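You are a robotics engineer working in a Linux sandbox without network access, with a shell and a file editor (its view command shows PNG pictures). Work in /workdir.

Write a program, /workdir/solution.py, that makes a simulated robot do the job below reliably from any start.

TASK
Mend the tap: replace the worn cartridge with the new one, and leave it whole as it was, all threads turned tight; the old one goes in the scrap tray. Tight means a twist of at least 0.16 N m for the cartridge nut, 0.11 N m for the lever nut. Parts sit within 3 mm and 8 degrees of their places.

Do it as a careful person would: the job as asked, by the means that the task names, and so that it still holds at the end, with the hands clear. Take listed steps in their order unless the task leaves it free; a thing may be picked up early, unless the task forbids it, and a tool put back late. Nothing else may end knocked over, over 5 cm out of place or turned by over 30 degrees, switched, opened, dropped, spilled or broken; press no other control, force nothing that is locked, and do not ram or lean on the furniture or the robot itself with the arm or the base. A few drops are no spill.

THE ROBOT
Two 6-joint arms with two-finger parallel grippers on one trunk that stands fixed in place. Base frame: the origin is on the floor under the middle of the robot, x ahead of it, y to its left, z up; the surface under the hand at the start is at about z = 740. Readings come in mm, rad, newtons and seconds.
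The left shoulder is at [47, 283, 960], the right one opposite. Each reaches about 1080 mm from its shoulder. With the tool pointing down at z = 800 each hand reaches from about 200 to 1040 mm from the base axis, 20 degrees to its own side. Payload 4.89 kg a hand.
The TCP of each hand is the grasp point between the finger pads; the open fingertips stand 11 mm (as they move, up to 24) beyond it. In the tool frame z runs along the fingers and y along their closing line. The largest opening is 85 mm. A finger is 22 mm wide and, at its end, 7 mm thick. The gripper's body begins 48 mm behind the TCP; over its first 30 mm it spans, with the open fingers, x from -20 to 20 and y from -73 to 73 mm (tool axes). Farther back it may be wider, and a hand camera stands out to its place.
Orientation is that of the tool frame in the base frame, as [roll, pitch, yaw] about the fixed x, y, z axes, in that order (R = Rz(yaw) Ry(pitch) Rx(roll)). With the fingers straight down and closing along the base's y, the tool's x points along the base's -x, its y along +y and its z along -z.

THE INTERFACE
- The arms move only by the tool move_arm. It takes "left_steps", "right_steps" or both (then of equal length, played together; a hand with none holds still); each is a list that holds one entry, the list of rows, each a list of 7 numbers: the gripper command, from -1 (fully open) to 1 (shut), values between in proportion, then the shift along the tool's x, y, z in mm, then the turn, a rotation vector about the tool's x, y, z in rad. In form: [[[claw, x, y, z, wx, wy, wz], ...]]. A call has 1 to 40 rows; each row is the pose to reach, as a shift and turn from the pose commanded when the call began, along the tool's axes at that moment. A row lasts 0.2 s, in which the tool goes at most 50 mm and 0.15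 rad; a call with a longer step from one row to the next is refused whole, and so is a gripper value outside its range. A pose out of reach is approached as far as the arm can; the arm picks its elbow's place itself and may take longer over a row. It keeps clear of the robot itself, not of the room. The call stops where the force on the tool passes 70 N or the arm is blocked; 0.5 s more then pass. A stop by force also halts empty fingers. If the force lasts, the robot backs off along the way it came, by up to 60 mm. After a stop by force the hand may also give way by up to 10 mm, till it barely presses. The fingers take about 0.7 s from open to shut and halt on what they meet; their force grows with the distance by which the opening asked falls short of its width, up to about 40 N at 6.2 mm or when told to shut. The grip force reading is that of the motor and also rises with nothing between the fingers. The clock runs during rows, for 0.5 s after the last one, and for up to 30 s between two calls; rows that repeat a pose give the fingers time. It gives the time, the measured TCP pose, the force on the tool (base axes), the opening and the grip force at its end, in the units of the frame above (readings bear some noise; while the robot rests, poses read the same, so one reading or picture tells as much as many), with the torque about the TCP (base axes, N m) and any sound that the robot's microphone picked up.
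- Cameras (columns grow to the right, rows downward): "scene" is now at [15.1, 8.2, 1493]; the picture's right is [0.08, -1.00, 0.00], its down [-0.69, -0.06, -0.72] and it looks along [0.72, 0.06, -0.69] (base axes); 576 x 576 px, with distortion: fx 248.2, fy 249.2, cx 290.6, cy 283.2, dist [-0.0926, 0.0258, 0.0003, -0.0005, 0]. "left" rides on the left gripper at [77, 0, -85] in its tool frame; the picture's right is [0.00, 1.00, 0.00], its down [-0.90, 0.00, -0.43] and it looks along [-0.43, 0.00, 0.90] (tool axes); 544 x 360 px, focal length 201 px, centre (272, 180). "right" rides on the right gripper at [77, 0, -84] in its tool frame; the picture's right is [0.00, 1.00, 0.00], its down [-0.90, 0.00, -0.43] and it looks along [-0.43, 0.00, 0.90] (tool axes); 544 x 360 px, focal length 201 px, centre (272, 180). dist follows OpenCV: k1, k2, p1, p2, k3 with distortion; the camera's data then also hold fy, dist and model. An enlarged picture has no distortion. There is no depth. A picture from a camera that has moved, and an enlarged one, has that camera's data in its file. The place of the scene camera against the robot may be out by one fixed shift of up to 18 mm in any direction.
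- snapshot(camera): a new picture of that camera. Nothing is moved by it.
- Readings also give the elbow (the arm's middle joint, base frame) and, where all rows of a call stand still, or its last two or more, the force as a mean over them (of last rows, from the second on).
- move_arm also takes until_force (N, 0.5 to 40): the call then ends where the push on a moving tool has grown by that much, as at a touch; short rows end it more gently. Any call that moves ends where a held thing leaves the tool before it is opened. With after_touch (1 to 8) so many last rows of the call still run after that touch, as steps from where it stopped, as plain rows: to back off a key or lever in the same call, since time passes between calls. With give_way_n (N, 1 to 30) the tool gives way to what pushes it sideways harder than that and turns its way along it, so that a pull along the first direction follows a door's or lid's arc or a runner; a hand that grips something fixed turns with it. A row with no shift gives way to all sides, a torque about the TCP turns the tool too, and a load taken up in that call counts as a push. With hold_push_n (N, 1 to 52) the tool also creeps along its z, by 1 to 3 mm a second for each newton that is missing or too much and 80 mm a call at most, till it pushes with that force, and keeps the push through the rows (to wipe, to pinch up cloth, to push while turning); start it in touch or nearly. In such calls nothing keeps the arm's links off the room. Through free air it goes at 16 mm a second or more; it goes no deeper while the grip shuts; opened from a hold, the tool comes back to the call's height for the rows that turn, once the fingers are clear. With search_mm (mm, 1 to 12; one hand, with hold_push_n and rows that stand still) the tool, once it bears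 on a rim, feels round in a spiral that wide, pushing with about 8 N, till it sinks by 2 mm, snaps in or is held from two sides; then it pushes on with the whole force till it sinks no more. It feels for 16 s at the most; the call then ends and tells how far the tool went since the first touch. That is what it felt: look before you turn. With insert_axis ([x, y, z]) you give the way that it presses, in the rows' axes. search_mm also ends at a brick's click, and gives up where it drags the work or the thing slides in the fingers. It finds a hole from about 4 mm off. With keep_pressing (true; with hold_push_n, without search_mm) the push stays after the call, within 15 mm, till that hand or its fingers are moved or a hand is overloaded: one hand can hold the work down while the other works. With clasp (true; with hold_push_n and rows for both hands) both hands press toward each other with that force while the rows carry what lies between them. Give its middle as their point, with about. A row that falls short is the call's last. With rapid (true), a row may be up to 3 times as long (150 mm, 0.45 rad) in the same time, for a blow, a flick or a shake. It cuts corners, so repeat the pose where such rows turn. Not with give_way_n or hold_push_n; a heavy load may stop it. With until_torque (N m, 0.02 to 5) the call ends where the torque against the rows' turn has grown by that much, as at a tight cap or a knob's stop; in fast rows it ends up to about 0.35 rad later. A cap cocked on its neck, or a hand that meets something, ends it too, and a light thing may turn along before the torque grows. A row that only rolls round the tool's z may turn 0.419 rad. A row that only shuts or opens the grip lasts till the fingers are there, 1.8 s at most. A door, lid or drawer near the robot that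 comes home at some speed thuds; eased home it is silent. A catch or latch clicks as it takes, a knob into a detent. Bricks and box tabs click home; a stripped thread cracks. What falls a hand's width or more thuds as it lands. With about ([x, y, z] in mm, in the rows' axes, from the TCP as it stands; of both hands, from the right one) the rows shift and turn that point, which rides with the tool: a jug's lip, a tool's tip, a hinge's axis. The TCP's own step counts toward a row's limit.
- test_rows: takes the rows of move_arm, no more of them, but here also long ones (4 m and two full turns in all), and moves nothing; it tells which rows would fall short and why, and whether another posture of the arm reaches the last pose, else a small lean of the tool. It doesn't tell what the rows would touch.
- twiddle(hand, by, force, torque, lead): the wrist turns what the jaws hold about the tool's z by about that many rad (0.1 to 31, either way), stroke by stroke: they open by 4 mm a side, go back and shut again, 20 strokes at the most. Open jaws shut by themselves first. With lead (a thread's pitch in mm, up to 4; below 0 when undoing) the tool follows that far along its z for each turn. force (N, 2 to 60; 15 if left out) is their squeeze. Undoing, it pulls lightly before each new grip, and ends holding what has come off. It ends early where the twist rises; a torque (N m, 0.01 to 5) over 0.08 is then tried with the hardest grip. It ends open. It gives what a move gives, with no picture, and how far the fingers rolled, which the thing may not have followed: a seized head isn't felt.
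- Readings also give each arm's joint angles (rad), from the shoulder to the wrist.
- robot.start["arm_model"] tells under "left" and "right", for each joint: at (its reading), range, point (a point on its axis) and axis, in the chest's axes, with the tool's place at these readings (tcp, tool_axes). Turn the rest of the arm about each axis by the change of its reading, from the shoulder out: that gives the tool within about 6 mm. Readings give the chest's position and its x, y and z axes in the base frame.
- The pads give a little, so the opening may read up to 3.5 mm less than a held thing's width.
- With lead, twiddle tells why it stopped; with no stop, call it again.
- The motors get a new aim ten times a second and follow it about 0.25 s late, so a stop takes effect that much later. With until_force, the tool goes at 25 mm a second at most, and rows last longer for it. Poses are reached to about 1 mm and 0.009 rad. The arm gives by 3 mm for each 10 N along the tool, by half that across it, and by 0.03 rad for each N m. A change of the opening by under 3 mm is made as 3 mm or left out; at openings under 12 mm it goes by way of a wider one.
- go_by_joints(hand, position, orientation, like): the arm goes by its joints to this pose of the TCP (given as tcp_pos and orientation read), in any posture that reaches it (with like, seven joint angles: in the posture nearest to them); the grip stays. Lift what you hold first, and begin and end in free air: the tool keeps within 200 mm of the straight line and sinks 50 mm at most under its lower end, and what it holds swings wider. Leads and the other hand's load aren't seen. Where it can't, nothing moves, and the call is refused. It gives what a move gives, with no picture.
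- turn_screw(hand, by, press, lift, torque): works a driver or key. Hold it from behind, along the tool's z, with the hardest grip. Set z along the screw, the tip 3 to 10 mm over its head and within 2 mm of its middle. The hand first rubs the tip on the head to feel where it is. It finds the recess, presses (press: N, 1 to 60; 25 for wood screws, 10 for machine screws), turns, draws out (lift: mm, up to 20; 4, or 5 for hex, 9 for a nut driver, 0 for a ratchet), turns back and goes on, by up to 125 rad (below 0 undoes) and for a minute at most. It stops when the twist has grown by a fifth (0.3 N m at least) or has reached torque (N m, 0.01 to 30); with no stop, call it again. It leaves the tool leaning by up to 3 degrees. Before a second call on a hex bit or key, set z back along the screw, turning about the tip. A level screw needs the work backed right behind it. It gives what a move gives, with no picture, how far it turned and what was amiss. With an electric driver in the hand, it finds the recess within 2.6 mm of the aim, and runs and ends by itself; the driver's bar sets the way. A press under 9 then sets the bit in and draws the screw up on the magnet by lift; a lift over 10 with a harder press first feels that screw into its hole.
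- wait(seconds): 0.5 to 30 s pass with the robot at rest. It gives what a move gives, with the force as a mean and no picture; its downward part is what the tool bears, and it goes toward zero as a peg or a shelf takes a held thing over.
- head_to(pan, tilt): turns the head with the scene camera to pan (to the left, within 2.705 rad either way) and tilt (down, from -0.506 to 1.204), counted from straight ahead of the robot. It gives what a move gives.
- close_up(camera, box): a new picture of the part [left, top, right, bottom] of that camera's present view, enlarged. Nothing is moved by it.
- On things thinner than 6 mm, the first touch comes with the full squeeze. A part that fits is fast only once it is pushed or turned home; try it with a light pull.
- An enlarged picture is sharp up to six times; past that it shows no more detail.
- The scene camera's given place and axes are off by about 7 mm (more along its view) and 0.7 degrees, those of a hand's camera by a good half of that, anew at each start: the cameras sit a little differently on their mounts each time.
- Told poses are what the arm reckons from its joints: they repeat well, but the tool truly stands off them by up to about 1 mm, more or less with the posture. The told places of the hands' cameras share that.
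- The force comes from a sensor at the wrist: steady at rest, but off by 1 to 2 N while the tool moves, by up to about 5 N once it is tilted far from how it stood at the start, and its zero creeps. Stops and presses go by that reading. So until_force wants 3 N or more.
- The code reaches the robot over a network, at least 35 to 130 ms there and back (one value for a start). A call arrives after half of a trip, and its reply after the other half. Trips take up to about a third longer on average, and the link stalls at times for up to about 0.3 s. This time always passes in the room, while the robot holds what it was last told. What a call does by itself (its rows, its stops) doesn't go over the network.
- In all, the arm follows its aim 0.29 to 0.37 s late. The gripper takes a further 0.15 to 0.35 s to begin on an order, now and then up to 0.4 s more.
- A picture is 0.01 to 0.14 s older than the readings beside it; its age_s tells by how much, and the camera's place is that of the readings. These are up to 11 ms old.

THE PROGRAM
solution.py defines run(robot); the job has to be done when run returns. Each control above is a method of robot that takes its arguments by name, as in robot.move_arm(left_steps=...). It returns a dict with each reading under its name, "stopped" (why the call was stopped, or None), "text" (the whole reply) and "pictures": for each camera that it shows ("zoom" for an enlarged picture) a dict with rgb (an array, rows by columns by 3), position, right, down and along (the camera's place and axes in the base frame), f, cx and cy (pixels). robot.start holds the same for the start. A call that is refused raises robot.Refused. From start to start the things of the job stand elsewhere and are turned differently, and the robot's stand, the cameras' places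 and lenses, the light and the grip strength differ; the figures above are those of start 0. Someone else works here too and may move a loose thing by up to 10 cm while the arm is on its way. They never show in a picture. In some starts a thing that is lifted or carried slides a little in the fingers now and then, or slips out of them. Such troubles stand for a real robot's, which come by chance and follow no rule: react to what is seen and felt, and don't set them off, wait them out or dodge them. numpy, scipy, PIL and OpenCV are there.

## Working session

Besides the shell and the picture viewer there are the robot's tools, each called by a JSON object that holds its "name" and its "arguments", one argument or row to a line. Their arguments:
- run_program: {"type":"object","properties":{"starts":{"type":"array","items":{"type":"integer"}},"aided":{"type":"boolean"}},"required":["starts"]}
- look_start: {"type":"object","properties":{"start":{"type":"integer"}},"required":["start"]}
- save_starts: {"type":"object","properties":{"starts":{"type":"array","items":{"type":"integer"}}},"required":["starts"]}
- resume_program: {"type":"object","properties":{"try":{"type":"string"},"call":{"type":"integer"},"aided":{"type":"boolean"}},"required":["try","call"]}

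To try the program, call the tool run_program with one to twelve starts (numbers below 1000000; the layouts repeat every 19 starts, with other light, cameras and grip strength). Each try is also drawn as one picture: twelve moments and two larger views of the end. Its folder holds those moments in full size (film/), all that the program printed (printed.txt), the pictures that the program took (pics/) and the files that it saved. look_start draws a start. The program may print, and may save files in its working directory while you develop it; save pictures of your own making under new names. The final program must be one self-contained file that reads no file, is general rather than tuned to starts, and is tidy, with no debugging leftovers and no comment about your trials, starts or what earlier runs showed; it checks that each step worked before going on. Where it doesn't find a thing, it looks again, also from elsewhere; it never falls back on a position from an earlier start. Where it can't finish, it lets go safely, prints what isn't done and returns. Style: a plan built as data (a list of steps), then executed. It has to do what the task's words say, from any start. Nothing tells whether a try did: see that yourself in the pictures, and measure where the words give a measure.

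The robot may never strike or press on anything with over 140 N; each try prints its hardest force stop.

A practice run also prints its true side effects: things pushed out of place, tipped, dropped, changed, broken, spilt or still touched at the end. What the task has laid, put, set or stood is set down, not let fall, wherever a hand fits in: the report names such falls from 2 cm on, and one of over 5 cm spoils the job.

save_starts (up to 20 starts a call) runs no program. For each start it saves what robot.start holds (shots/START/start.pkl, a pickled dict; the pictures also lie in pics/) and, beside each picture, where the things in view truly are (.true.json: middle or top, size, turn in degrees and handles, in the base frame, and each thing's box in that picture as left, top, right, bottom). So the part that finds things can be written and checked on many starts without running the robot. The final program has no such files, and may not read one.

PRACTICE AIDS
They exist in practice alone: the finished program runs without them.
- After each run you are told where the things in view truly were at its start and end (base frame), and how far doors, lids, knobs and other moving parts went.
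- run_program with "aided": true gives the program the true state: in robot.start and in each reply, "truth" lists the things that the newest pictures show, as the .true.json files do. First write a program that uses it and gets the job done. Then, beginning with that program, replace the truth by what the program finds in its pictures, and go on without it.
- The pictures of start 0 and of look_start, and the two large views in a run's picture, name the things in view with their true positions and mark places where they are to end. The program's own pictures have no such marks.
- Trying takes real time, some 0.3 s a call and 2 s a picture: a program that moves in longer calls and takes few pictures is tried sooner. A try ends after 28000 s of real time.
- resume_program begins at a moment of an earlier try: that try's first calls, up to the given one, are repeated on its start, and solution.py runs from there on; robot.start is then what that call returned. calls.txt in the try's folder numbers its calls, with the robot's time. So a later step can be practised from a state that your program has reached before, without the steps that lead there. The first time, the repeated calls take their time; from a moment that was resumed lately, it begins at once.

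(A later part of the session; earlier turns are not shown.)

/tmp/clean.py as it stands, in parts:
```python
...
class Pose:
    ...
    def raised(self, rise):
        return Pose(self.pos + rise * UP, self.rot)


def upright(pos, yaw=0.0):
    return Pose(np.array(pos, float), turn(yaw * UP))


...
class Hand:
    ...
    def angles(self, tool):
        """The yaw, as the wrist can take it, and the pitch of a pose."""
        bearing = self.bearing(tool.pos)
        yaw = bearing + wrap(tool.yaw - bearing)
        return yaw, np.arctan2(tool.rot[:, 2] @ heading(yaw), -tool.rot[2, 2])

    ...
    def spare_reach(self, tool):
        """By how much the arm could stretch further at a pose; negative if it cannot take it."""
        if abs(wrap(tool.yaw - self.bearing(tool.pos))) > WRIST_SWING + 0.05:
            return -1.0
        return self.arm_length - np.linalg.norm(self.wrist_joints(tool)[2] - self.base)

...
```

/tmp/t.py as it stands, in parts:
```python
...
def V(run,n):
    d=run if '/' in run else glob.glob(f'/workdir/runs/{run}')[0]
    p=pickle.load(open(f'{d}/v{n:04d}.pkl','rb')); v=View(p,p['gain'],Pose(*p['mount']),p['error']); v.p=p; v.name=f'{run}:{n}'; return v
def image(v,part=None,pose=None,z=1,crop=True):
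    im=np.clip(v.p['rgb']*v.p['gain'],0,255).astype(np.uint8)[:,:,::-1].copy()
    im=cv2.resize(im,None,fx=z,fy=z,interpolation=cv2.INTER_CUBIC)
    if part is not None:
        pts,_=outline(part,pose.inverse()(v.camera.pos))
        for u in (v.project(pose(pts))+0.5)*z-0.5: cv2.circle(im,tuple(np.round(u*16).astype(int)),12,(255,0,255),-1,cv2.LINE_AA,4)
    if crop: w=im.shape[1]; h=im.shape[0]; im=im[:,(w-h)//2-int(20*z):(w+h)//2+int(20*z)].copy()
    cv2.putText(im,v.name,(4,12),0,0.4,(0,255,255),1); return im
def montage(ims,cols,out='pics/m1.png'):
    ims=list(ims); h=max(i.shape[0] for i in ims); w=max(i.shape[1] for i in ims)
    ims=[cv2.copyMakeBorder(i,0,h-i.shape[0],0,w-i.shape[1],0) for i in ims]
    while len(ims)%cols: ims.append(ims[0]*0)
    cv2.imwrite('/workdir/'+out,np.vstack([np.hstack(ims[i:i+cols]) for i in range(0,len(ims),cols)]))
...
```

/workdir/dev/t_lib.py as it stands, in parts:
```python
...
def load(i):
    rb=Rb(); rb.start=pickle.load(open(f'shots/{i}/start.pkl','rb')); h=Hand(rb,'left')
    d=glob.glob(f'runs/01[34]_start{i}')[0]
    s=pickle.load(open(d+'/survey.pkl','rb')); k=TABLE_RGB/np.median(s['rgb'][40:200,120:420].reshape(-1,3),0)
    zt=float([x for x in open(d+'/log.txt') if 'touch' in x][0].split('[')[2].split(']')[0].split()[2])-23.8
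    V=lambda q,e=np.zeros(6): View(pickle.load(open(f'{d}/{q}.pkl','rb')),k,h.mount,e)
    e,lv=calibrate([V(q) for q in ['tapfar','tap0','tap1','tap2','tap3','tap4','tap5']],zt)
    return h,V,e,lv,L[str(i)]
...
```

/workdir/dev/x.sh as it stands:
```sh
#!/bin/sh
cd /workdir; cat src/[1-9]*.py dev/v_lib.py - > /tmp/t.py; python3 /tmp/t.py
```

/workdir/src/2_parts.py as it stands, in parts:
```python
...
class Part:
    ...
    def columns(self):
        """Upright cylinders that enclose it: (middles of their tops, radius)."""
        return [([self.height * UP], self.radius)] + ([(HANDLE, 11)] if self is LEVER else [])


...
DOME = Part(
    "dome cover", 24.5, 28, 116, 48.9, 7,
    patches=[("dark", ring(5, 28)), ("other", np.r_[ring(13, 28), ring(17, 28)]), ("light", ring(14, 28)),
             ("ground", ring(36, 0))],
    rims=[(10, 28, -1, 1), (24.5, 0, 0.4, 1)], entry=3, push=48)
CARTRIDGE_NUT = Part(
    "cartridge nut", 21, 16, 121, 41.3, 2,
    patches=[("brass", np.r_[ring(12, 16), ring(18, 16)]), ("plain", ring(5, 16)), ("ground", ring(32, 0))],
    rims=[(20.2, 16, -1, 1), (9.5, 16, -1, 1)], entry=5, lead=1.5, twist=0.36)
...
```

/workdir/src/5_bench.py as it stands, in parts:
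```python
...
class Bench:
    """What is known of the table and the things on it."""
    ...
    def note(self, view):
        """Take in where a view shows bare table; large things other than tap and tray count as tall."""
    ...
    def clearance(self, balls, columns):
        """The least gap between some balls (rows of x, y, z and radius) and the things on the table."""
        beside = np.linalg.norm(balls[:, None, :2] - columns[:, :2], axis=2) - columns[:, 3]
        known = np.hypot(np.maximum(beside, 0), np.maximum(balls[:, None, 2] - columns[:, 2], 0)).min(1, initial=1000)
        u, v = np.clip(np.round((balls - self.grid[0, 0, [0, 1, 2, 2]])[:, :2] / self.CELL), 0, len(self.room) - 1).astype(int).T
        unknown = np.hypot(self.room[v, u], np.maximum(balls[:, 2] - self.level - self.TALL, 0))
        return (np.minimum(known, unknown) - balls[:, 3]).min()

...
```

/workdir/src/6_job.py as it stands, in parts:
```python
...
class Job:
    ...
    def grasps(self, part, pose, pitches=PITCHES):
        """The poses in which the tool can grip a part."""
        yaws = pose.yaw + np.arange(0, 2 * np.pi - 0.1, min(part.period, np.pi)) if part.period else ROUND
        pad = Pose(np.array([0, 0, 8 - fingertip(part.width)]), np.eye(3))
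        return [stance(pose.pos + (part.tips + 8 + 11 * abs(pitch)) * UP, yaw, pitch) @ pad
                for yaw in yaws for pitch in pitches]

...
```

```bash
cd /workdir; sed -n '/> fit  cartridge nut/,$p' runs/016_start2/log.txt | sed -n '/> lower/,$p' | grep -v '< spot\|> travel' | sed 's/  */ /g; s/stopped in row/STOP/; s/(left hand): the//' | awk '/> lower/{p=1} /> fit /{p=0} p' | cut -c1-170
```

```text
[ 235 421.6] > lower cartridge nut P([650.14 50.45 885.59] y136.6 t0.3)
[ 236 422.9] HELD cartridge nut true-believed [ 0.32 -1.02 -0.61] tilt 0 dyaw 0.0
[ 236 422.9] . 2 [ 1. 0.28 0.05 0.35 0. 0. -0. ] -> [650.6, 50.5, 954.0] F [-0.2, 0.0, -0.6] T 0.01 w 42.0 q 2.758 
[ 237 424.0] HELD cartridge nut true-believed [-1.61 0.45 -0.71] tilt 0 dyaw -0.0
[ 237 424.0] . 2 [ 1. -0.15 0.18 0.05 -0. -0. 0. ] -> [649.5, 50.8, 954.0] F [0.1, 0.6, -0.7] T 0.01 w 42.0 q 2.749 
[ 238 425.2] HELD cartridge nut true-believed [ 0.5 -0.86 -0.71] tilt 0 dyaw 0.0
[ 238 425.2] . 2 [ 1. 0.35 -0.09 0.05 -0. -0. 0. ] -> [650.6, 50.5, 953.6] F [0.0, 0.0, -0.6] T 0.0 w 42.0 q 2.749 
[ 239 426.4] HELD cartridge nut true-believed [-1.6 -0.56 0.69] tilt 0 dyaw 0.0
[ 239 426.4] . 2 [ 1. -0.15 0.18 -0.15 -0. -0. -0. ] -> [650.6, 50.4, 954.4] F [0.6, 0.1, -1.4] T 0.0 w 42.0 q 2.749 
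[ 240 433.0] HELD cartridge nut true-believed [ -0.48 -0.52 -55.11] tilt 0 dyaw 0.0
[ 240 433.0] . 39 [ 1. 0.19 -0.06 74.56 0. 0. 0. ] {'until_force': 4.0} -> [650.7, 50.0, 899.2] F [0.3, 0.3, -0.8] T 0.01 w 42.0 q 2.749 STOP 30  force on the tool change
[ 241 434.4] HELD cartridge nut true-believed [-0.58 -0.12 3.09] tilt 0 dyaw 0.0
[ 241 434.4] . 3 [ 1. -0.01 0. -3. 0. 0. 0. ] -> [650.6, 50.3, 902.3] F [0.1, 0.2, -0.7] T 0.01 w 42.0 q 2.749 
[ 242 435.5] HELD cartridge nut true-believed [-0.48 -0.42 0.99] tilt 1 dyaw 0.0
[ 242 435.5] . 2 [ 1. -0.06 -0.56 -0. 0. 0.01 -0. ] -> [650.6, 50.6, 903.2] F [-0.4, 0.0, -1.3] T 0.01 w 42.0 q 2.749 
[ 243 436.6] HELD cartridge nut true-believed [-0.59 -0.65 -1.91] tilt 1 dyaw -0.0
[ 243 436.6] . 2 [ 1. 0.21 -0.1 0.5 -0. -0. -0. ] -> [650.8, 50.7, 902.3] F [0.2, 0.4, -0.7] T 0.01 w 42.0 q 2.749 
[ 244 437.7] HELD cartridge nut true-believed [-1.79 -0.75 -1.01] tilt 0 dyaw -0.0
[ 244 437.7] . 2 [ 1. 0.17 0.01 0.05 -0. -0. -0. ] -> [650.6, 50.7, 902.1] F [0.2, 0.2, -0.4] T 0.01 w 42.0 q 2.758 
[ 245 438.9] HELD cartridge nut true-believed [-0.48 -0.82 -0.81] tilt 0 dyaw 0.0
[ 245 438.9] . 2 [ 1. 0.25 -0.06 -0.05 0. 0. 0. ] -> [651.1, 50.6, 902.0] F [-0.3, -0.6, -0.9] T 0.01 w 42.0 q 2.752 
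[ 246 441.1] HELD cartridge nut true-believed [ -1.16 -0.75 -11.71] tilt 0 dyaw 0.0
[ 246 441.1] . 13 [ 1. -0.02 0.09 22.51 0. 0. 0. ] {'until_force': 4.0} -> [650.7, 50.0, 890.5] F [0.0, 0.2, 0.6] T 0.0 w 42.0 q 2.752 STOP 8  force on the tool changed b
[ 246 441.1] > screw_on cartridge nut
[ 247 442.2] HELD cartridge nut true-believed [-0.72 -0.15 -0.21] tilt 0 dyaw -0.0
[ 247 442.2] . 2 [1. 0. 0.01 1. 0. 0. 0. ] -> [650.7, 50.0, 890.5] F [-1.8, -2.1, 2.2] T 0.01 w 42.0 q 2.752 
[ 248 451.8] HELD cartridge nut true-believed [-0.72 -0.15 -2.21] tilt 0 dyaw -0.0
[ 248 451.8] . 40 [ 1. -0. -0. 1.28 -0. -0. 5.36] {'until_torque': 0.14} -> [651.0, 50.3, 889.1] F [-0.2, 0.2, 2.0] T 0.04 w 42.0 q -2.615 
[ 249 452.9] HELD cartridge nut true-believed [-0.95 -0.33 -0.81] tilt 0 dyaw -0.0
[ 249 452.9] . 2 [ 1. -0. -0. 0.03 -0. -0. 0.14] {'until_torque': 0.14} -> [651.0, 50.2, 889.1] F [-0.1, -0.4, 2.9] T 0.05 w 42.0 q -2.749 
[ 249 452.9] > grip_again cartridge nut -1
[ 250 454.6] HELD cartridge nut true-believed [-0.96 -0.25 -0.81] tilt 0 dyaw -0.0
[ 250 454.6] . 2 [-0.25 0. 0. 0. 0. 0. 0. ] -> [651.0, 50.2, 888.2] F [0.2, -0.1, -0.1] T 0.01 w 54.0 q -2.749 
[ 251 458.5] HELD cartridge nut true-believed [-0.96 -0.24 0.09] tilt 0 dyaw -0.0
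[ 251 458.5] . 16 [-0.25 0. 0. -0. 0. 0. -5.5 ] -> [651.0, 50.6, 888.1] F [0.2, -0.2, -0.3] T 0.01 w 54.0 q 2.751 
[ 251 458.5] > grip cartridge nut
[ 252 460.9] HELD cartridge nut true-believed [-0.97 -0.75 0.19] tilt 0 dyaw 0.0
[ 252 460.9] . 2 [1. 0. 0. 0. 0. 0. 0.] -> [650.7, 50.2, 888.3] F [-0.8, -2.2, -0.1] T 0.04 w 40.7 q 2.751 
[ 253 469.6] HELD cartridge nut true-believed [-0.63 -0.3 -1.01] tilt 0 dyaw -0.0
[ 253 469.6] . 40 [ 1. -0. -0. 1.28 -0. -0. 5.36] {'until_torque': 0.14} -> [650.4, 50.4, 887.0] F [-1.7, -3.1, -0.2] T 0.04 w 40.7 q -2.615 
[ 254 470.7] HELD cartridge nut true-believed [-0.33 -0.34 0.29] tilt 0 dyaw 0.0
[ 254 470.7] . 2 [ 1. -0. -0. 0.03 -0. -0. 0.14] {'until_torque': 0.14} -> [650.4, 50.4, 886.9] F [-1.9, -2.6, -0.3] T 0.04 w 40.7 q -2.756 
[ 254 470.7] > grip_again cartridge nut -1
[ 255 472.2] HELD cartridge nut true-believed [-0.34 -0.34 0.39] tilt 0 dyaw 0.0
[ 255 472.2] . 2 [-0.25 0. 0. 0. 0. 0. 0. ] -> [651.0, 51.2, 886.9] F [-0.2, 1.0, -1.2] T 0.01 w 54.0 q -2.756 
[ 256 476.2] HELD cartridge nut true-believed [-1.02 -1.26 0.39] tilt 0 dyaw 0.0
[ 256 476.2] . 16 [-0.25 0. 0. -0. 0. 0. -5.51] -> [650.9, 51.0, 886.8] F [-0.1, 0.3, -0.1] T 0.0 w 54.0 q 2.756 
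[ 256 476.2] > grip cartridge nut
[ 257 478.3] HELD cartridge nut true-believed [-0.87 -1.17 0.49] tilt 0 dyaw -0.0
[ 257 478.3] . 2 [1. 0. 0. 0. 0. 0. 0.] -> [650.5, 50.5, 887.0] F [-1.3, -2.3, -0.2] T 0.01 w 42.0 q 2.754 
[ 258 487.0] HELD cartridge nut true-believed [-0.46 -0.66 -0.71] tilt 0 dyaw 0.0
[ 258 487.0] . 40 [ 1. -0. -0. 1.28 -0. -0. 5.37] {'until_torque': 0.14} -> [650.6, 50.0, 885.8] F [-1.4, -2.4, -0.9] T 0.05 w 42.0 q -2.611 
[ 259 488.2] HELD cartridge nut true-believed [-0.47 -0.03 0.49] tilt 0 dyaw 0.0
[ 259 488.2] . 2 [ 1. -0. -0. 0.03 -0. -0. 0.14] {'until_torque': 0.14} -> [650.6, 50.0, 885.8] F [-1.2, -2.8, -0.8] T 0.04 w 42.0 q -2.752 
[ 259 488.2] > grip_again cartridge nut -1
[ 260 489.7] HELD cartridge nut true-believed [-0.47 -0.08 0.49] tilt 0 dyaw 0.0
[ 260 489.7] . 2 [-0.25 0. 0. 0. 0. 0. 0. ] -> [650.9, 51.0, 885.7] F [0.1, 0.5, -0.9] T 0.02 w 54.0 q -2.749 
[ 261 493.6] HELD cartridge nut true-believed [-0.84 -1.09 0.59] tilt 0 dyaw -0.0
[ 261 493.6] . 16 [-0.25 0. 0. -0. 0. 0. -5.5 ] -> [651.0, 50.9, 885.7] F [0.3, 0.4, -0.9] T 0.0 w 54.0 q 2.751 
[ 261 493.6] > grip cartridge nut
[ 262 495.7] HELD cartridge nut true-believed [-1.03 -1.02 0.59] tilt 0 dyaw -0.0
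[ 262 495.7] . 2 [1. 0. 0. 0. 0. 0. 0.] -> [650.6, 50.2, 885.9] F [-1.6, -2.2, -0.8] T 0.01 w 40.5 q 2.751 
[ 263 499.9] HELD cartridge nut true-believed [-0.62 -0.3 -0.61] tilt 0 dyaw -0.0
[ 263 499.9] . 40 [ 1. -0. -0. 1.28 -0. -0. 5.36] {'until_torque': 0.14} -> [650.6, 50.2, 885.4] F [-0.2, -0.4, -0.5] T -0.25 w 40.5 q 0.565 STOP 17  torque grew by the a
[ 263 499.9] > tighten cartridge nut
[ 264 501.4] HELD cartridge nut true-believed [-0.7 -0.16 -0.11] tilt 0 dyaw -0.0
[ 264 501.4] . 2 [-0.25 0. 0. 0. 0. 0. 0. ] -> [650.6, 50.2, 885.4] F [0.0, 0.1, -0.5] T 0.01 w 54.0 q 0.576 
[ 264 501.4] > grip cartridge nut
[ 265 502.9] HELD cartridge nut true-believed [-0.7 -0.17 -0.11] tilt 0 dyaw -0.0
[ 265 502.9] . 2 [1. 0. 0. 0. 0. 0. 0.] -> [650.6, 50.2, 885.5] F [0.3, 0.0, -0.1] T 0.01 w 40.7 q 0.576 
[ 266 504.0] HELD cartridge nut true-believed [-0.7 -0.17 -0.21] tilt 0 dyaw -0.0
[ 266 504.0] . 2 [ 1. -0. -0. 0. -0. -0. 0.02] -> [650.6, 50.2, 885.5] F [0.3, -0.3, -0.8] T 0.25 w 40.7 q 0.565 
[ 267 505.2] HELD cartridge nut true-believed [-0.7 -0.16 -0.21] tilt 0 dyaw 0.0
[ 267 505.2] . 2 [ 1. -0. -0. 0. -0. -0. 0.02] -> [650.6, 50.3, 885.5] F [-0.1, 0.5, -0.5] T 0.27 w 40.7 q 0.545 
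[ 268 506.3] HELD cartridge nut true-believed [-0.71 -0.23 -0.21] tilt 0 dyaw -0.0
[ 268 506.3] . 2 [ 1. -0. -0. 0. -0. -0. 0.02] -> [650.6, 50.3, 885.4] F [-0.6, 0.2, -0.5] T 0.29 w 40.7 q 0.536 
[ 269 507.4] HELD cartridge nut true-believed [-0.71 -0.21 -0.11] tilt 0 dyaw -0.0
[ 269 507.4] . 2 [ 1. -0. -0. 0. -0. -0. 0.02] -> [650.6, 50.3, 885.4] F [0.0, 0.5, -0.4] T 0.28 w 40.7 q 0.517 
[ 270 508.5] HELD cartridge nut true-believed [-0.71 -0.2 -0.11] tilt 0 dyaw -0.0
[ 270 508.5] . 2 [ 1. -0. -0. 0. -0. -0. 0.02] -> [650.6, 50.3, 885.4] F [-0.1, -0.3, -0.2] T 0.29 w 40.7 q 0.497 
[ 271 509.7] HELD cartridge nut true-believed [-0.71 -0.19 -0.11] tilt 0 dyaw 0.0
[ 271 509.7] . 2 [ 1. -0. -0. 0. -0. -0. 0.02] -> [650.6, 50.3, 885.4] F [0.0, -0.3, -0.4] T 0.29 w 40.5 q 0.478 
[ 272 510.8] HELD cartridge nut true-believed [-0.71 -0.18 -0.11] tilt 0 dyaw 0.0
[ 272 510.8] . 2 [ 1. -0. -0. 0. -0. -0. 0.02] -> [650.6, 50.3, 885.4] F [0.4, 1.0, -0.5] T 0.04 w 40.5 q 0.454 
[ 273 512.1] HELD cartridge nut true-believed [-0.72 -0.19 -0.11] tilt 0 dyaw -0.0
[ 273 512.1] . 2 [ 1. -0. -0. 0. -0. -0. 0.02] -> [650.6, 50.3, 885.4] F [0.1, 0.4, -0.6] T 0.04 w 40.5 q 0.436 
[ 274 513.2] HELD cartridge nut true-believed [-0.73 -0.19 -0.11] tilt 0 dyaw -0.0
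[ 274 513.2] . 2 [ 1. -0. -0. 0. -0. -0. 0.02] -> [650.6, 50.3, 885.4] F [0.3, 0.1, 0.1] T 0.03 w 40.5 q 0.419 
[ 275 514.3] HELD cartridge nut true-believed [-0.73 -0.19 -0.11] tilt 0 dyaw -0.0
[ 275 514.3] . 2 [ 1. -0. -0. 0. -0. -0. 0.02] -> [650.6, 50.3, 885.4] F [-0.2, 0.6, -0.1] T 0.04 w 40.5 q 0.394 
[ 276 515.4] HELD cartridge nut true-believed [-0.73 -0.18 -0.11] tilt 0 dyaw 0.0
[ 276 515.4] . 2 [ 1. -0. -0. 0. -0. -0. 0.02] -> [650.6, 50.3, 885.4] F [0.0, -0.1, 0.2] T 0.05 w 40.5 q 0.379 
[ 277 516.6] HELD cartridge nut true-believed [-0.73 -0.18 -0.11] tilt 0 dyaw -0.0
[ 277 516.6] . 2 [ 1. -0. -0. 0. -0. -0. 0.02] -> [650.6, 50.3, 885.4] F [-0.1, -0.1, -0.6] T 0.06 w 40.5 q 0.363 
[ 278 517.7] HELD cartridge nut true-believed [-0.72 -0.18 -0.11] tilt 0 dyaw 0.0
[ 278 517.7] . 2 [ 1. -0. -0. 0. -0. -0. 0.02] -> [650.6, 50.3, 885.4] F [-0.6, 0.0, -0.3] T 0.52 w 40.5 q 0.361 
[ 278 517.7] > let_go 
[ 279 519.4] . 2 [-0.4 0. 0. 0. 0. 0. 0. ] -> [650.6, 50.3, 885.4] F [-0.2, -0.2, -0.5] T 0.0 w 60.1 q 0.344 
[ 280 521.0] . 4 [ -0.4 -0.01 -0.04 -29. 0. 0. 0. ] -> [650.2, 50.5, 914.6] F [0.5, 0.6, -2.0] T -0.01 w 60.1 q 0.344 
[ 302 550.3] > lower dome cover P([650.21 50.62 884.45] y-0.6 t0.3)
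[ 303 551.6] HELD dome cover true-believed [ 0.15 -0.71 -1.75] tilt 0 dyaw -0.0
[ 303 551.6] . 2 [ 1. -0.15 -0.04 0.27 0. 0.01 -0. ] -> [650.0, 50.7, 957.8] F [0.5, 0.6, -0.5] T 0.01 w 48.9 q 0.351 
[ 304 559.8] HELD dome cover true-believed [ 0.22 -0.66 -72.66] tilt 0 dyaw -0.0
[ 304 559.8] . 39 [ 1. -0.11 0.1 76. 0. 0. 0. ] {'until_force': 4.0} -> [650.2, 50.7, 887.1] F [0.2, 1.2, 1.6] T 0.03 w 48.9 q 0.351 STOP 38  force on the tool changed by
[ 304 559.8] > press_home dome cover P([650.21 50.62 884.45] y-0.6 t0.3)
[ 305 563.1] HELD dome cover true-believed [ 0.02 -0.66 -2.96] tilt 0 dyaw -0.0
[ 305 563.1] . 13 [ 1. -0.05 0.05 17.65 0. 0. 0. ] {'until_force': 25} -> [650.5, 50.5, 881.0] F [-1.7, 1.9, 23.9] T -0.01 w 48.9 q 0.351 ['heard: snap']
[ 306 564.5] HELD dome cover true-believed [-0.36 -0.44 3.15] tilt 0 dyaw 0.0
[ 306 564.5] . 3 [ 1. -0.01 0.01 2.5 0. 0. 0. ] -> [650.8, 50.4, 878.2] F [-2.1, 0.9, 23.9] T -0.01 w 48.9 q 0.351 
[ 307 565.8] HELD dome cover true-believed [-0.66 -0.34 5.95] tilt 0 dyaw 0.0
[ 307 565.8] . 3 [ 1. -0.01 0.01 2.5 0. 0. 0. ] -> [650.9, 50.3, 876.7] F [-2.9, 1.6, 24.0] T -0.01 w 48.9 q 0.351 
[ 308 567.1] HELD dome cover true-believed [-0.76 -0.27 7.45] tilt 0 dyaw -0.0
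[ 308 567.1] . 3 [ 1. -0.01 0.01 2.5 0. 0. 0. ] -> [650.9, 50.3, 876.7] F [-4.5, 2.2, 30.7] T -0.03 w 48.9 q 0.351 
[ 309 568.5] HELD dome cover true-believed [-0.76 -0.27 7.45] tilt 0 dyaw -0.0
[ 309 568.5] . 3 [ 1. -0.01 0.01 2.5 0. 0. 0. ] -> [650.8, 50.3, 876.7] F [-5.4, 2.9, 34.8] T -0.03 w 48.9 q 0.351 
[ 310 571.2] HELD dome cover true-believed [-1.69 -0.27 7.45] tilt 0 dyaw -0.0
[ 310 571.2] . 10 [ 1. 0.05 -0.04 -17.25 0. 0. 0. ] -> [650.3, 50.5, 877.2] F [1.0, -0.9, 0.7] T 0.03 w 48.9 q 0.351 ['heard: pop']
[ 310 571.2] > let_go 
[ 311 572.9] . 2 [-0.57 0. 0. 0. 0. 0. 0. ] -> [650.2, 50.7, 877.1] F [0.2, 0.7, -0.2] T 0.02 w 66.8 q 0.351 ['heard: snap']
[ 312 574.6] . 5 [ -0.57 0.11 -0.09 -36. 0. 0. 0. ] -> [649.8, 50.9, 912.4] F [0.0, 0.2, -0.5] T 0.0 w 66.8 q 0.351 
[ 334 603.3] > lower lever P([649.86 50.49 913.08] y-0.6 t0.3)
[ 335 604.6] HELD mixer lever true-believed [-0.49 -2.56 -0.51] tilt 0 dyaw 2.0
[ 335 604.6] . 2 [ 1. -0.13 -0.2 -0.16 -0. 0. -0. ] -> [650.4, 50.2, 956.7] F [0.6, 1.5, -1.1] T 0.01 w 46.8 q 0.353 
[ 336 605.8] HELD mixer lever true-believed [-1.17 -0.91 -1.09] tilt 0 dyaw 2.0
[ 336 605.8] . 2 [ 1. 0.27 0.14 0.15 0. -0. -0. ] -> [649.6, 50.7, 956.3] F [0.4, 0.5, -1.7] T 0.02 w 46.8 q 0.361 
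[ 337 606.9] HELD mixer lever true-believed [-0.38 -1.09 -0.66] tilt 0 dyaw 1.5
[ 337 606.9] . 2 [ 1. -0.13 -0.1 -0.05 0. -0. 0. ] -> [649.6, 50.7, 956.0] F [0.8, 0.4, -1.2] T 0.01 w 46.8 q 0.353 
[ 338 608.0] HELD mixer lever true-believed [-0.39 -1.41 -0.36] tilt 0 dyaw 2.0
[ 338 608.0] . 2 [ 1. -0.13 -0.1 -0.2 0. -0. -0. ] -> [649.6, 50.7, 956.7] F [0.7, 0.6, -1.8] T 0.01 w 46.8 q 0.353 
[ 339 613.4] HELD mixer lever true-believed [ -0.39 -2.41 -44.06] tilt 0 dyaw 2.0
[ 339 613.4] . 26 [ 1. -0.05 -0.04 49.47 0. 0. 0. ] {'until_force': 4.0} -> [650.3, 49.9, 913.3] F [0.5, 0.5, 0.4] T 0.02 w 46.8 q 0.353 STOP 24  force on the tool change
[ 339 613.4] > press_home lever P([649.86 50.49 913.08] y-0.6 t0.3)
[ 340 615.1] HELD mixer lever true-believed [-1.09 -1.61 -0.66] tilt 0 dyaw 2.0
[ 340 615.1] . 12 [ 1. -0.03 -0.02 15.22 0. 0. 0. ] {'until_force': 10} -> [650.4, 49.8, 913.3] F [0.3, 0.3, 1.0] T 0.02 w 46.8 q 0.353 STOP 5  force on the tool changed 
[ 341 616.5] HELD mixer lever true-believed [-1.22 -1.51 -0.59] tilt 0 dyaw 2.0
[ 341 616.5] . 3 [ 1. 0. -0. 2.5 0. 0. 0. ] -> [650.4, 49.8, 913.3] F [0.3, 0.6, 4.1] T 0.03 w 46.8 q 0.353 
[ 342 617.8] HELD mixer lever true-believed [-1.22 -1.51 -0.59] tilt 0 dyaw 2.0
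[ 342 617.8] . 3 [ 1. 0. -0. 2.5 0. 0. 0. ] -> [650.4, 49.8, 913.3] F [-1.5, 1.6, 10.5] T 0.03 w 46.8 q 0.353 
[ 343 619.3] HELD mixer lever true-believed [-1.22 -1.51 -0.59] tilt 0 dyaw 2.0
[ 343 619.3] . 4 [ 1. -0. 0.01 -5. 0. 0. 0. ] -> [650.4, 49.8, 913.3] F [0.6, 0.6, 0.2] T 0.02 w 46.8 q 0.353 
[ 343 619.3] > let_go 
[ 344 621.0] . 2 [-0.52 0. 0. 0. 0. 0. 0. ] -> [650.3, 49.8, 913.3] F [0.8, 0.0, 0.3] T 0.02 w 65.2 q 0.353 
[ 345 622.8] . 5 [ -0.52 -0. 0.05 -33. 0. 0. 0. ] -> [650.1, 50.2, 946.0] F [0.1, 0.8, -1.1] T 0.0 w 65.2 q 0.353 
[ 366 652.3] > lower lever nut P([650.43 50.43 935.71] y136.6 t0.3)
[ 367 653.5] HELD lever nut true-believed [-0.61 -0.47 0.61] tilt 0 dyaw -0.0
[ 367 653.5] . 2 [ 1. 0.11 -0.26 0.2 -0. 0. 0. ] -> [649.9, 50.2, 956.3] F [1.1, 1.2, -0.2] T 0.01 w 23.2 q 2.756 
[ 368 654.7] HELD lever nut true-believed [ 0.39 -1.47 0.61] tilt 0 dyaw 0.0
[ 368 654.7] . 2 [ 1. 0.11 -0.26 -0. -0. 0. 0. ] -> [650.4, 49.9, 956.5] F [0.7, 0.6, -0.6] T 0.01 w 23.2 q 2.747 
[ 369 655.8] HELD lever nut true-believed [-0.27 -0.09 0.41] tilt 0 dyaw -0.0
[ 369 655.8] . 2 [ 1. -0.17 -0.2 0.1 -0. -0. -0. ] -> [651.1, 50.8, 956.4] F [0.1, 0.5, -0.3] T 0.01 w 23.2 q 2.751 
[ 370 656.9] HELD lever nut true-believed [-1.88 -0.87 -0.49] tilt 0 dyaw 0.0
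[ 370 656.9] . 2 [ 1. -0.12 0.37 0.05 0. -0. 0. ] -> [650.1, 50.5, 955.9] F [-0.1, 0.8, 0.1] T 0.02 w 23.2 q 2.747 
[ 371 659.9] HELD lever nut true-believed [ 0.18 -0.78 -17.99] tilt 0 dyaw 0.0
[ 371 659.9] . 15 [ 1. 0.07 0.02 26.39 0. 0. 0. ] {'until_force': 4.0} -> [650.5, 50.6, 938.0] F [1.3, 0.4, 0.1] T 0.03 w 23.2 q 2.747 STOP 12  force on the tool changed 
[ 371 659.9] > screw_on lever nut
[ 372 661.0] HELD lever nut true-believed [-0.24 -0.82 -0.09] tilt 0 dyaw 0.0
[ 372 661.0] . 2 [1. 0. 0. 1. 0. 0. 0.] -> [650.5, 50.6, 938.0] F [0.5, 0.4, 2.4] T 0.03 w 23.2 q 2.747 
[ 373 672.1] HELD lever nut true-believed [-0.24 -0.82 -0.09] tilt 0 dyaw -0.0
[ 373 672.1] . 40 [ 1. -0. -0. 0.68 -0. -0. 5.36] {'until_torque': 0.08} -> [650.6, 50.3, 937.7] F [1.0, 1.3, 2.8] T 0.04 w 23.2 q -2.615 
[ 374 673.3] HELD lever nut true-believed [-0.31 -0.23 0.21] tilt 0 dyaw 0.0
[ 374 673.3] . 2 [ 1. -0. -0. 0.02 -0. -0. 0.14] {'until_torque': 0.08} -> [650.6, 50.3, 937.7] F [1.0, 0.6, 2.7] T 0.03 w 23.2 q -2.749 
[ 374 673.3] > grip_again lever nut -1
[ 375 674.8] HELD lever nut true-believed [-0.3 -0.26 0.21] tilt 0 dyaw -0.0
[ 375 674.8] . 2 [0.16 0. 0. 0. 0. 0. 0. ] -> [650.5, 49.8, 936.8] F [0.3, 0.5, 0.0] T 0.02 w 36.4 q -2.749 
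[ 376 678.8] HELD lever nut true-believed [-0.2 0.24 1.11] tilt 0 dyaw -0.0
[ 376 678.8] . 16 [ 0.16 0. 0. -0. 0. 0. -5.5 ] -> [650.6, 49.9, 936.9] F [0.4, 0.8, -0.3] T 0.01 w 36.4 q 2.752 
[ 376 678.8] > grip lever nut
[ 377 680.5] HELD lever nut true-believed [-0.27 -0.08 1.01] tilt 0 dyaw 0.0
[ 377 680.5] . 2 [1. 0. 0. 0. 0. 0. 0.] -> [650.6, 49.9, 936.9] F [0.7, 1.1, 0.2] T 0.01 w 23.9 q 2.752 
[ 378 692.4] HELD lever nut true-believed [-0.27 -0.08 0.01] tilt 0 dyaw 0.0
[ 378 692.4] . 40 [ 1. -0. -0. 0.68 -0. -0. 5.36] {'until_torque': 0.08} -> [650.4, 49.8, 936.3] F [0.5, 0.7, -0.1] T 0.0 w 23.9 q -2.615 
[ 379 693.5] HELD lever nut true-believed [-0.15 0.3 0.61] tilt 0 dyaw -0.0
[ 379 693.5] . 2 [ 1. -0. -0. 0.02 -0. -0. 0.14] {'until_torque': 0.08} -> [650.4, 49.8, 936.3] F [0.2, 0.1, -0.1] T 0.02 w 23.9 q -2.747 
[ 379 693.5] > grip_again lever nut -1
[ 380 695.1] HELD lever nut true-believed [-0.14 0.26 0.61] tilt 0 dyaw -0.0
[ 380 695.1] . 2 [0.16 0. 0. 0. 0. 0. 0. ] -> [650.4, 49.9, 936.3] F [0.0, 0.5, -0.1] T 0.02 w 35.6 q -2.747 
[ 381 699.0] HELD lever nut true-believed [-0.14 0.16 0.61] tilt 0 dyaw -0.0
[ 381 699.0] . 16 [ 0.16 0. 0. -0. 0. 0. -5.5 ] -> [650.4, 50.5, 936.1] F [0.2, 0.2, -0.2] T 0.01 w 35.6 q 2.747 
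[ 381 699.0] > grip lever nut
[ 382 700.5] HELD lever nut true-believed [-0.08 -0.65 0.81] tilt 0 dyaw -0.0
[ 382 700.5] . 2 [1. 0. 0. 0. 0. 0. 0.] -> [650.4, 50.5, 936.2] F [0.2, 0.3, 0.2] T 0.02 w 23.2 q 2.745 
[ 383 710.0] HELD lever nut true-believed [-0.09 -0.67 -0.29] tilt 0 dyaw 0.0
[ 383 710.0] . 40 [ 1. -0. -0. 0.68 -0. -0. 5.36] {'until_torque': 0.08} -> [650.3, 50.2, 935.6] F [0.7, 0.3, -0.4] T 0.0 w 23.2 q -2.615 
[ 384 711.2] HELD lever nut true-believed [-0.05 -0.1 0.31] tilt 0 dyaw 0.0
[ 384 711.2] . 2 [ 1. -0. -0. 0.02 -0. -0. 0.14] {'until_torque': 0.08} -> [650.3, 50.2, 935.6] F [0.8, 1.0, -0.5] T 0.0 w 23.2 q -2.745 
[ 384 711.2] > grip_again lever nut -1
[ 385 712.5] HELD lever nut true-believed [-0.04 -0.13 0.31] tilt 0 dyaw 0.0
[ 385 712.5] . 2 [0.16 0. 0. 0. 0. 0. 0. ] -> [650.3, 50.2, 935.6] F [0.7, 0.9, -0.4] T 0.01 w 36.4 q -2.745 
[ 386 716.4] HELD lever nut true-believed [-0.04 -0.13 0.31] tilt 0 dyaw 0.0
[ 386 716.4] . 16 [ 0.16 0. 0. -0. 0. 0. -5.5 ] -> [650.2, 50.7, 935.4] F [-0.1, 0.0, -0.9] T 0.01 w 36.4 q 2.745 
[ 386 716.4] > grip lever nut
[ 387 718.1] HELD lever nut true-believed [ 0.08 -0.84 0.51] tilt 0 dyaw 0.0
[ 387 718.1] . 2 [1. 0. 0. 0. 0. 0. 0.] -> [650.3, 50.8, 935.4] F [0.6, -0.2, -0.7] T 0.01 w 23.9 q 2.745 
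[ 388 727.7] HELD lever nut true-believed [-0.02 -0.94 0.51] tilt 0 dyaw -0.0
[ 388 727.7] . 40 [ 1. -0. -0. 0.68 -0. -0. 5.36] {'until_torque': 0.08} -> [650.2, 50.3, 934.6] F [0.6, 0.6, -0.5] T -0.01 w 23.9 q -2.609 
[ 389 728.8] HELD lever nut true-believed [ 0.14 -0.25 1.31] tilt 0 dyaw 0.0
[ 389 728.8] . 2 [ 1. -0. -0. 0.02 -0. -0. 0.14] {'until_torque': 0.08} -> [650.2, 50.4, 934.6] F [0.8, 0.2, -0.1] T 0.01 w 23.9 q -2.749 
[ 389 728.8] > grip_again lever nut -1
[ 390 730.3] HELD lever nut true-believed [ 0.14 -0.39 1.31] tilt 0 dyaw 0.0
[ 390 730.3] . 2 [0.16 0. 0. 0. 0. 0. 0. ] -> [650.1, 50.4, 934.6] F [0.8, -0.1, -0.4] T 0.01 w 35.6 q -2.749 
[ 391 734.2] HELD lever nut true-believed [ 0.24 -0.39 1.31] tilt 0 dyaw 0.0
[ 391 734.2] . 16 [ 0.16 0. 0. -0. 0. 0. -5.5 ] -> [650.2, 50.5, 934.2] F [0.2, -0.3, -0.3] T 0.01 w 35.6 q 2.751 
[ 391 734.2] > grip lever nut
[ 392 735.8] HELD lever nut true-believed [ 0.03 -0.64 1.71] tilt 0 dyaw -0.0
[ 392 735.8] . 2 [1. 0. 0. 0. 0. 0. 0.] -> [650.3, 50.7, 934.3] F [0.4, 0.6, 0.0] T 0.02 w 23.2 q 2.751 
[ 393 741.4] HELD lever nut true-believed [-0.11 -0.85 0.61] tilt 0 dyaw 0.0
[ 393 741.4] . 40 [ 1. -0. -0. 0.68 -0. -0. 5.36] {'until_torque': 0.08} -> [650.7, 50.1, 934.1] F [0.3, -0.6, -0.1] T -0.07 w 23.2 q -0.478 STOP 26  torque grew by the a
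[ 393 741.4] > tighten lever nut
[ 394 743.0] HELD lever nut true-believed [-0.97 0.12 0.81] tilt 0 dyaw -0.0
[ 394 743.0] . 2 [0.16 0. 0. 0. 0. 0. 0. ] -> [650.7, 50.1, 934.1] F [-0.1, 0.0, -0.4] T 0.02 w 36.0 q -0.471 
[ 394 743.0] > grip lever nut
[ 395 744.7] HELD lever nut true-believed [-0.96 0.1 0.81] tilt 0 dyaw 0.0
[ 395 744.7] . 2 [1. 0. 0. 0. 0. 0. 0.] -> [650.8, 50.1, 934.2] F [-1.3, -0.9, 0.5] T -0.06 w 23.2 q -0.471 
[ 396 745.8] HELD lever nut true-believed [-1.06 0.1 0.71] tilt 0 dyaw -0.0
[ 396 745.8] . 2 [ 1. -0. -0. 0. -0. -0. 0.02] -> [650.7, 50.1, 934.1] F [2.0, -0.1, -0.9] T 0.12 w 23.2 q -0.487 
[ 397 746.9] HELD lever nut true-believed [-0.95 0.13 0.81] tilt 0 dyaw -0.0
[ 397 746.9] . 2 [ 1. -0. -0. 0. -0. -0. 0.02] -> [650.7, 50.1, 934.1] F [-0.4, -0.4, -0.4] T 0.0 w 23.2 q -0.506 
[ 398 748.1] HELD lever nut true-believed [-0.95 0.14 0.81] tilt 0 dyaw 0.0
[ 398 748.1] . 2 [ 1. -0. -0. 0. -0. -0. 0.02] -> [650.8, 50.1, 934.1] F [0.8, 1.0, -0.6] T 0.14 w 23.2 q -0.522 
[ 399 749.2] HELD lever nut true-believed [-1.04 0.14 0.81] tilt 0 dyaw -0.0
[ 399 749.2] . 2 [ 1. -0. -0. 0. -0. -0. 0.02] -> [650.7, 50.1, 934.1] F [-0.9, 0.6, -0.5] T 0.06 w 23.2 q -0.543 
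[ 400 750.3] HELD lever nut true-believed [-0.94 0.15 0.81] tilt 0 dyaw 0.0
[ 400 750.3] . 2 [ 1. -0. -0. 0. -0. -0. 0.02] -> [650.7, 50.1, 934.1] F [1.2, 0.1, -0.6] T 0.15 w 23.2 q -0.557 
[ 401 751.5] HELD lever nut true-believed [-0.92 0.16 0.81] tilt 0 dyaw -0.0
[ 401 751.5] . 2 [ 1. -0. -0. 0. -0. -0. 0.02] -> [650.7, 50.2, 934.1] F [1.0, -0.3, 0.1] T 0.16 w 23.2 q -0.576 
[ 402 752.6] HELD lever nut true-believed [-0.91 0.06 0.81] tilt 0 dyaw -0.0
[ 402 752.6] . 2 [ 1. -0. -0. 0. -0. -0. 0.02] -> [650.7, 50.1, 934.0] F [1.1, 1.1, -0.3] T 0.18 w 23.2 q -0.595 
[ 403 753.7] HELD lever nut true-believed [-0.91 0.17 0.91] tilt 0 dyaw 0.0
[ 403 753.7] . 2 [ 1. -0. -0. 0. -0. -0. 0.02] -> [650.7, 50.1, 934.0] F [-1.1, 0.1, 0.8] T 0.09 w 23.2 q -0.609 
[ 404 754.8] HELD lever nut true-believed [-0.92 0.16 0.91] tilt 0 dyaw 0.0
[ 404 754.8] . 2 [ 1. -0. -0. 0. -0. -0. 0.02] -> [650.7, 50.1, 934.0] F [1.3, 0.5, -0.1] T 0.16 w 23.2 q -0.632 
[ 405 756.0] HELD lever nut true-believed [-0.91 0.17 0.91] tilt 0 dyaw -0.0
[ 405 756.0] . 2 [ 1. -0. -0. 0. -0. -0. 0.02] -> [650.7, 50.1, 934.0] F [0.5, -0.2, 0.3] T 0.15 w 23.2 q -0.646 
[ 406 757.1] HELD lever nut true-believed [-0.9 0.18 0.91] tilt 0 dyaw -0.0
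[ 406 757.1] . 2 [ 1. -0. -0. 0. -0. -0. 0.02] -> [650.7, 50.1, 934.0] F [-1.2, -0.8, 0.4] T 0.14 w 23.2 q -0.665 
[ 407 758.2] HELD lever nut true-believed [-0.9 0.17 0.91] tilt 0 dyaw 0.0
[ 407 758.2] . 2 [ 1. -0. -0. 0. -0. -0. 0.02] -> [650.7, 50.2, 933.9] F [0.2, -0.3, -0.4] T 0.18 w 23.2 q -0.681 
[ 408 759.4] HELD lever nut true-believed [-0.88 0.09 1.01] tilt 0 dyaw 0.0
[ 408 759.4] . 2 [ 1. -0. -0. 0. -0. -0. 0.02] -> [650.7, 50.2, 933.9] F [-1.0, -0.5, 0.5] T 0.12 w 23.2 q -0.698 
[ 409 760.5] HELD lever nut true-believed [-0.88 0.09 1.01] tilt 0 dyaw -0.0
[ 409 760.5] . 2 [ 1. -0. -0. 0. -0. -0. 0.02] -> [650.7, 50.1, 933.9] F [1.1, 1.1, -0.4] T 0.25 w 23.2 q -0.719 
[ 409 760.5] > let_go 
[ 410 762.0] . 2 [0.02 0. 0. 0. 0. 0. 0. ] -> [650.7, 50.2, 933.9] F [0.5, 0.3, -0.2] T 0.01 w 42.0 q -0.721 
[ 411 763.5] . 4 [ 0.02 -0.04 0.06 -28. 0. 0. 0. ] -> [650.5, 50.2, 962.0] F [0.8, -0.6, -0.6] T 0.01 w 42.0 q -0.721 
[ 411 763.5] > withdraw 
[ 412 765.3] . 2 [-1. 0. 0. 0. 0. 0. 0.] -> [650.6, 50.2, 961.9] F [1.0, -0.4, -0.4] T 0.01 w 85.3 q -0.721 
[ 412 765.3] > look_out 520 120
[ 413 768.4] . 12 [ -1. 121.42 -83.77 -288.56 -0.11 -0.18 -1.09] -> [519.7, 119.4, 1249.9] F [-0.2, -0.1, -0.5] T 0.01 w 85.3 q 0.367 
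[ 414 769.5] . 2 [-1. -0.19 0.3 -0.17 -0. -0. 0. ] -> [519.7, 119.3, 1250.0] F [-0.3, 0.2, -0.4] T 0.0 w 85.3 q 0.365 
[ 415 769.5] < look_out = V415 
```

```bash
cd /workdir; grep 'fit_standing dome' runs/016_start[02]/log.txt | sed 's/  */ /g; s/runs.016_//; s/TRUE@[0-9]*//' | cut -c1-200 | head -6; for s in 1 3; do sed -n '/> fit  cartridge nut/,$p' runs/016_start$s/log.txt | grep '< see_held\|reach_round\|fit_standing' | sed 's/  */ /g; s/TRUE@[0-9]*//' | head -7 | cut -c1-190; done
```

```text
start0/log.txt:[ 294 551.5] < fit_standing dome cover [V294] P([598.78 -46.35 739.9 ] y-0.0 t0.0) = [P([600.69 -49.55 735.32] y-0.0 t0.0),0.57]  c[601.0, -49.0, 754.0] z[740.0, 768.0] y-89.0 tilt0
start0/log.txt:[ 297 555.3] < fit_standing dome cover [V294,V297] P([600.69 -49.55 735.32] y-0.0 t0.0) = [P([599.39 -49.55 741.07] y-0.0 t0.0),0.45]  c[601.0, -49.0, 754.0] z[740.0, 768.0] y-89.0 tilt
start0/log.txt:[ 302 559.9] < fit_standing dome cover [V302] P([600.5 -46.19 735.32] y-0.0 t0.0) = [P([600.65 -49.57 735.35] y-0.0 t0.0),0.53]  c[601.0, -49.0, 754.0] z[740.0, 768.0] y-89.0 tilt0
start0/log.txt:[ 305 563.7] < fit_standing dome cover [V302,V305] P([600.65 -49.57 735.35] y-0.0 t0.0) = [P([599.25 -49.58 741.32] y-0.0 t0.0),0.44]  c[601.0, -49.0, 754.0] z[740.0, 768.0] y-89.0 tilt
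start0/log.txt:[ 310 568.3] < fit_standing dome cover [V310] P([599.47 -48.21 735.35] y-0.0 t0.0) = [P([600.61 -49.33 735.38] y-0.0 t0.0),0.53]  c[601.0, -49.0, 754.0] z[740.0, 768.0] y-89.0 tilt0
start0/log.txt:[ 313 572.0] < fit_standing dome cover [V310,V313] P([600.61 -49.33 735.38] y-0.0 t0.0) = [P([599.5 -49.58 741.06] y-0.0 t0.0),0.46]  c[601.0, -49.0, 754.0] z[740.0, 768.0] y-89.0 tilt0
[ 252 442.8] < fit_standing cartridge nut [V252] P([528.98 249.24 740.1 ] y-0.0 t0.0) = [P([530.18 250.56 741.38] y-0.0 t0.0),0.87]  c[529.0, 249.0, 748.0] z[740.0, 756.0] y94.0 tilt0
[ 255 446.4] < fit_standing cartridge nut [V252,V255] P([530.18 250.56 741.38] y-0.0 t0.0) = [P([530.54 250.42 739.82] y-0.0 t0.0),0.56]  c[529.0, 249.0, 748.0] z[740.0, 756.0] y94.0 tilt0
[ 260 452.7] > reach_round cartridge nut P([532.67 250.42 765.59] y-0.0 t8.6)
[ 263 457.6] < see_held = [P([-0.92 0.19 24.82] y0.1 t9.0),0.99,0.60] 
[ 275 473.5] < fit_standing cartridge nut [V275] P([529.1 249.64 740.1 ] y-0.0 t0.0) = [P([530.18 250.74 741.56] y-0.0 t0.0),0.85]  c[529.0, 250.0, 748.0] z[740.0, 756.0] y94.0 tilt0
[ 278 477.1] < fit_standing cartridge nut [V275,V278] P([530.18 250.74 741.56] y-0.0 t0.0) = [P([530.77 250.69 738.69] y-0.0 t0.0),0.51]  c[529.0, 250.0, 748.0] z[740.0, 756.0] y94.0 tilt0
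[ 283 483.4] > reach_round cartridge nut P([532.9 250.69 764.46] y-0.0 t8.6)
[ 243 401.9] < fit_standing cartridge nut [V243] P([428.83 49.72 739.8 ] y-0.0 t0.0) = [P([430.1 51.12 740.24] y-0.0 t0.0),0.82]  c[430.0, 51.0, 748.0] z[740.0, 756.0] y77.0 tilt0
[ 246 405.5] < fit_standing cartridge nut [V243,V246] P([430.1 51.12 740.24] y-0.0 t0.0) = [P([430.08 51.16 740.48] y-0.0 t0.0),0.81]  c[430.0, 51.0, 748.0] z[740.0, 756.0] y77.0 tilt0
[ 251 411.4] > reach_round cartridge nut P([432.22 51.16 766.25] y-0.0 t8.6)
[ 254 416.2] < see_held = [P([-3.14 -0.02 27.52] y-0.3 t9.0),0.97,0.24] 
[ 266 431.7] < fit_standing cartridge nut [V266] P([429.6 47.86 739.8 ] y-0.0 t0.0) = [P([429.78 49.83 740.46] y-0.0 t0.0),0.85]  c[429.0, 50.0, 748.0] z[740.0, 756.0] y76.0 tilt0
[ 269 435.3] < fit_standing cartridge nut [V266,V269] P([429.78 49.83 740.46] y-0.0 t0.0) = [P([429.95 49.93 739.74] y-0.0 t0.0),0.79]  c[429.0, 50.0, 748.0] z[740.0, 756.0] y76.0 tilt0
[ 271 438.2] > reach_round cartridge nut P([432.08 49.93 765.52] y-0.0 t8.6)
```

```bash
cd /workdir; dev/x.sh <<'EOF'
r='016_start1'; b=Bench(); b.tap=upright([801,250.7,740]); b.tray=upright([810,-30,740])
import os
ns=sorted(int(f[-8:-4]) for f in glob.glob(f'runs/{r}/v*.pkl'))
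for n in ns[:14]:
    v=V(r,n)
    if v.p['point'] is None and n>4: b.note(v); print(n,end=' ')
class Rb: pass
rb=Rb(); rb.start=pickle.load(open('shots/1/start.pkl','rb')); j=Job(rb); j.bench=b
pose=upright([530,250,740]); cols=b.columns()
for t in j.grasps(CARTRIDGE_NUT,pose,(0,0.15))[:2]:
    balls=j.hand.balls(t,63); print(j.hand.spare_reach(t.raised(110)),j.hand.angles(t),[round(b.clearance(x[None],cols)) for x in balls])
im=np.dstack([b.bare*120,(b.room==0)*255,np.clip(b.room,0,255)]).astype(np.uint8)
ims=[cv2.resize(im,None,fx=3,fy=3,interpolation=0)]
for n in (294,297): ims.append(image(V('016_start0',n),DOME,upright([600.3,-49.5,740]),1.3))
for n in (275,278): ims.append(image(V(r,n),CARTRIDGE_NUT,upright([530.3,250.7,740]),1.3))
ims.append(image(V('016_start2',[n for n in sorted(int(f[-8:-4]) for f in glob.glob('runs/016_start2/v*.pkl')) if n<302][-1]),z=1.3))
montage(ims,3)
EOF
```

```text
5 10 13 24 32 404.6116758992954 (np.float64(-1.6653345369377348e-16), np.float64(0.0)) [113, 113, 125, 124, 111, 107, 106, 110, 106, 105, 77, 105, 85, 53, 105, 5, 15]
444.21274527093624 (np.float64(-1.6653345369377348e-16), np.float64(0.14999999999999997)) [113, 113, 125, 124, 114, 113, 117, 114, 112, 116, 94, 86, 75, 33, 65, -35, -25]
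```

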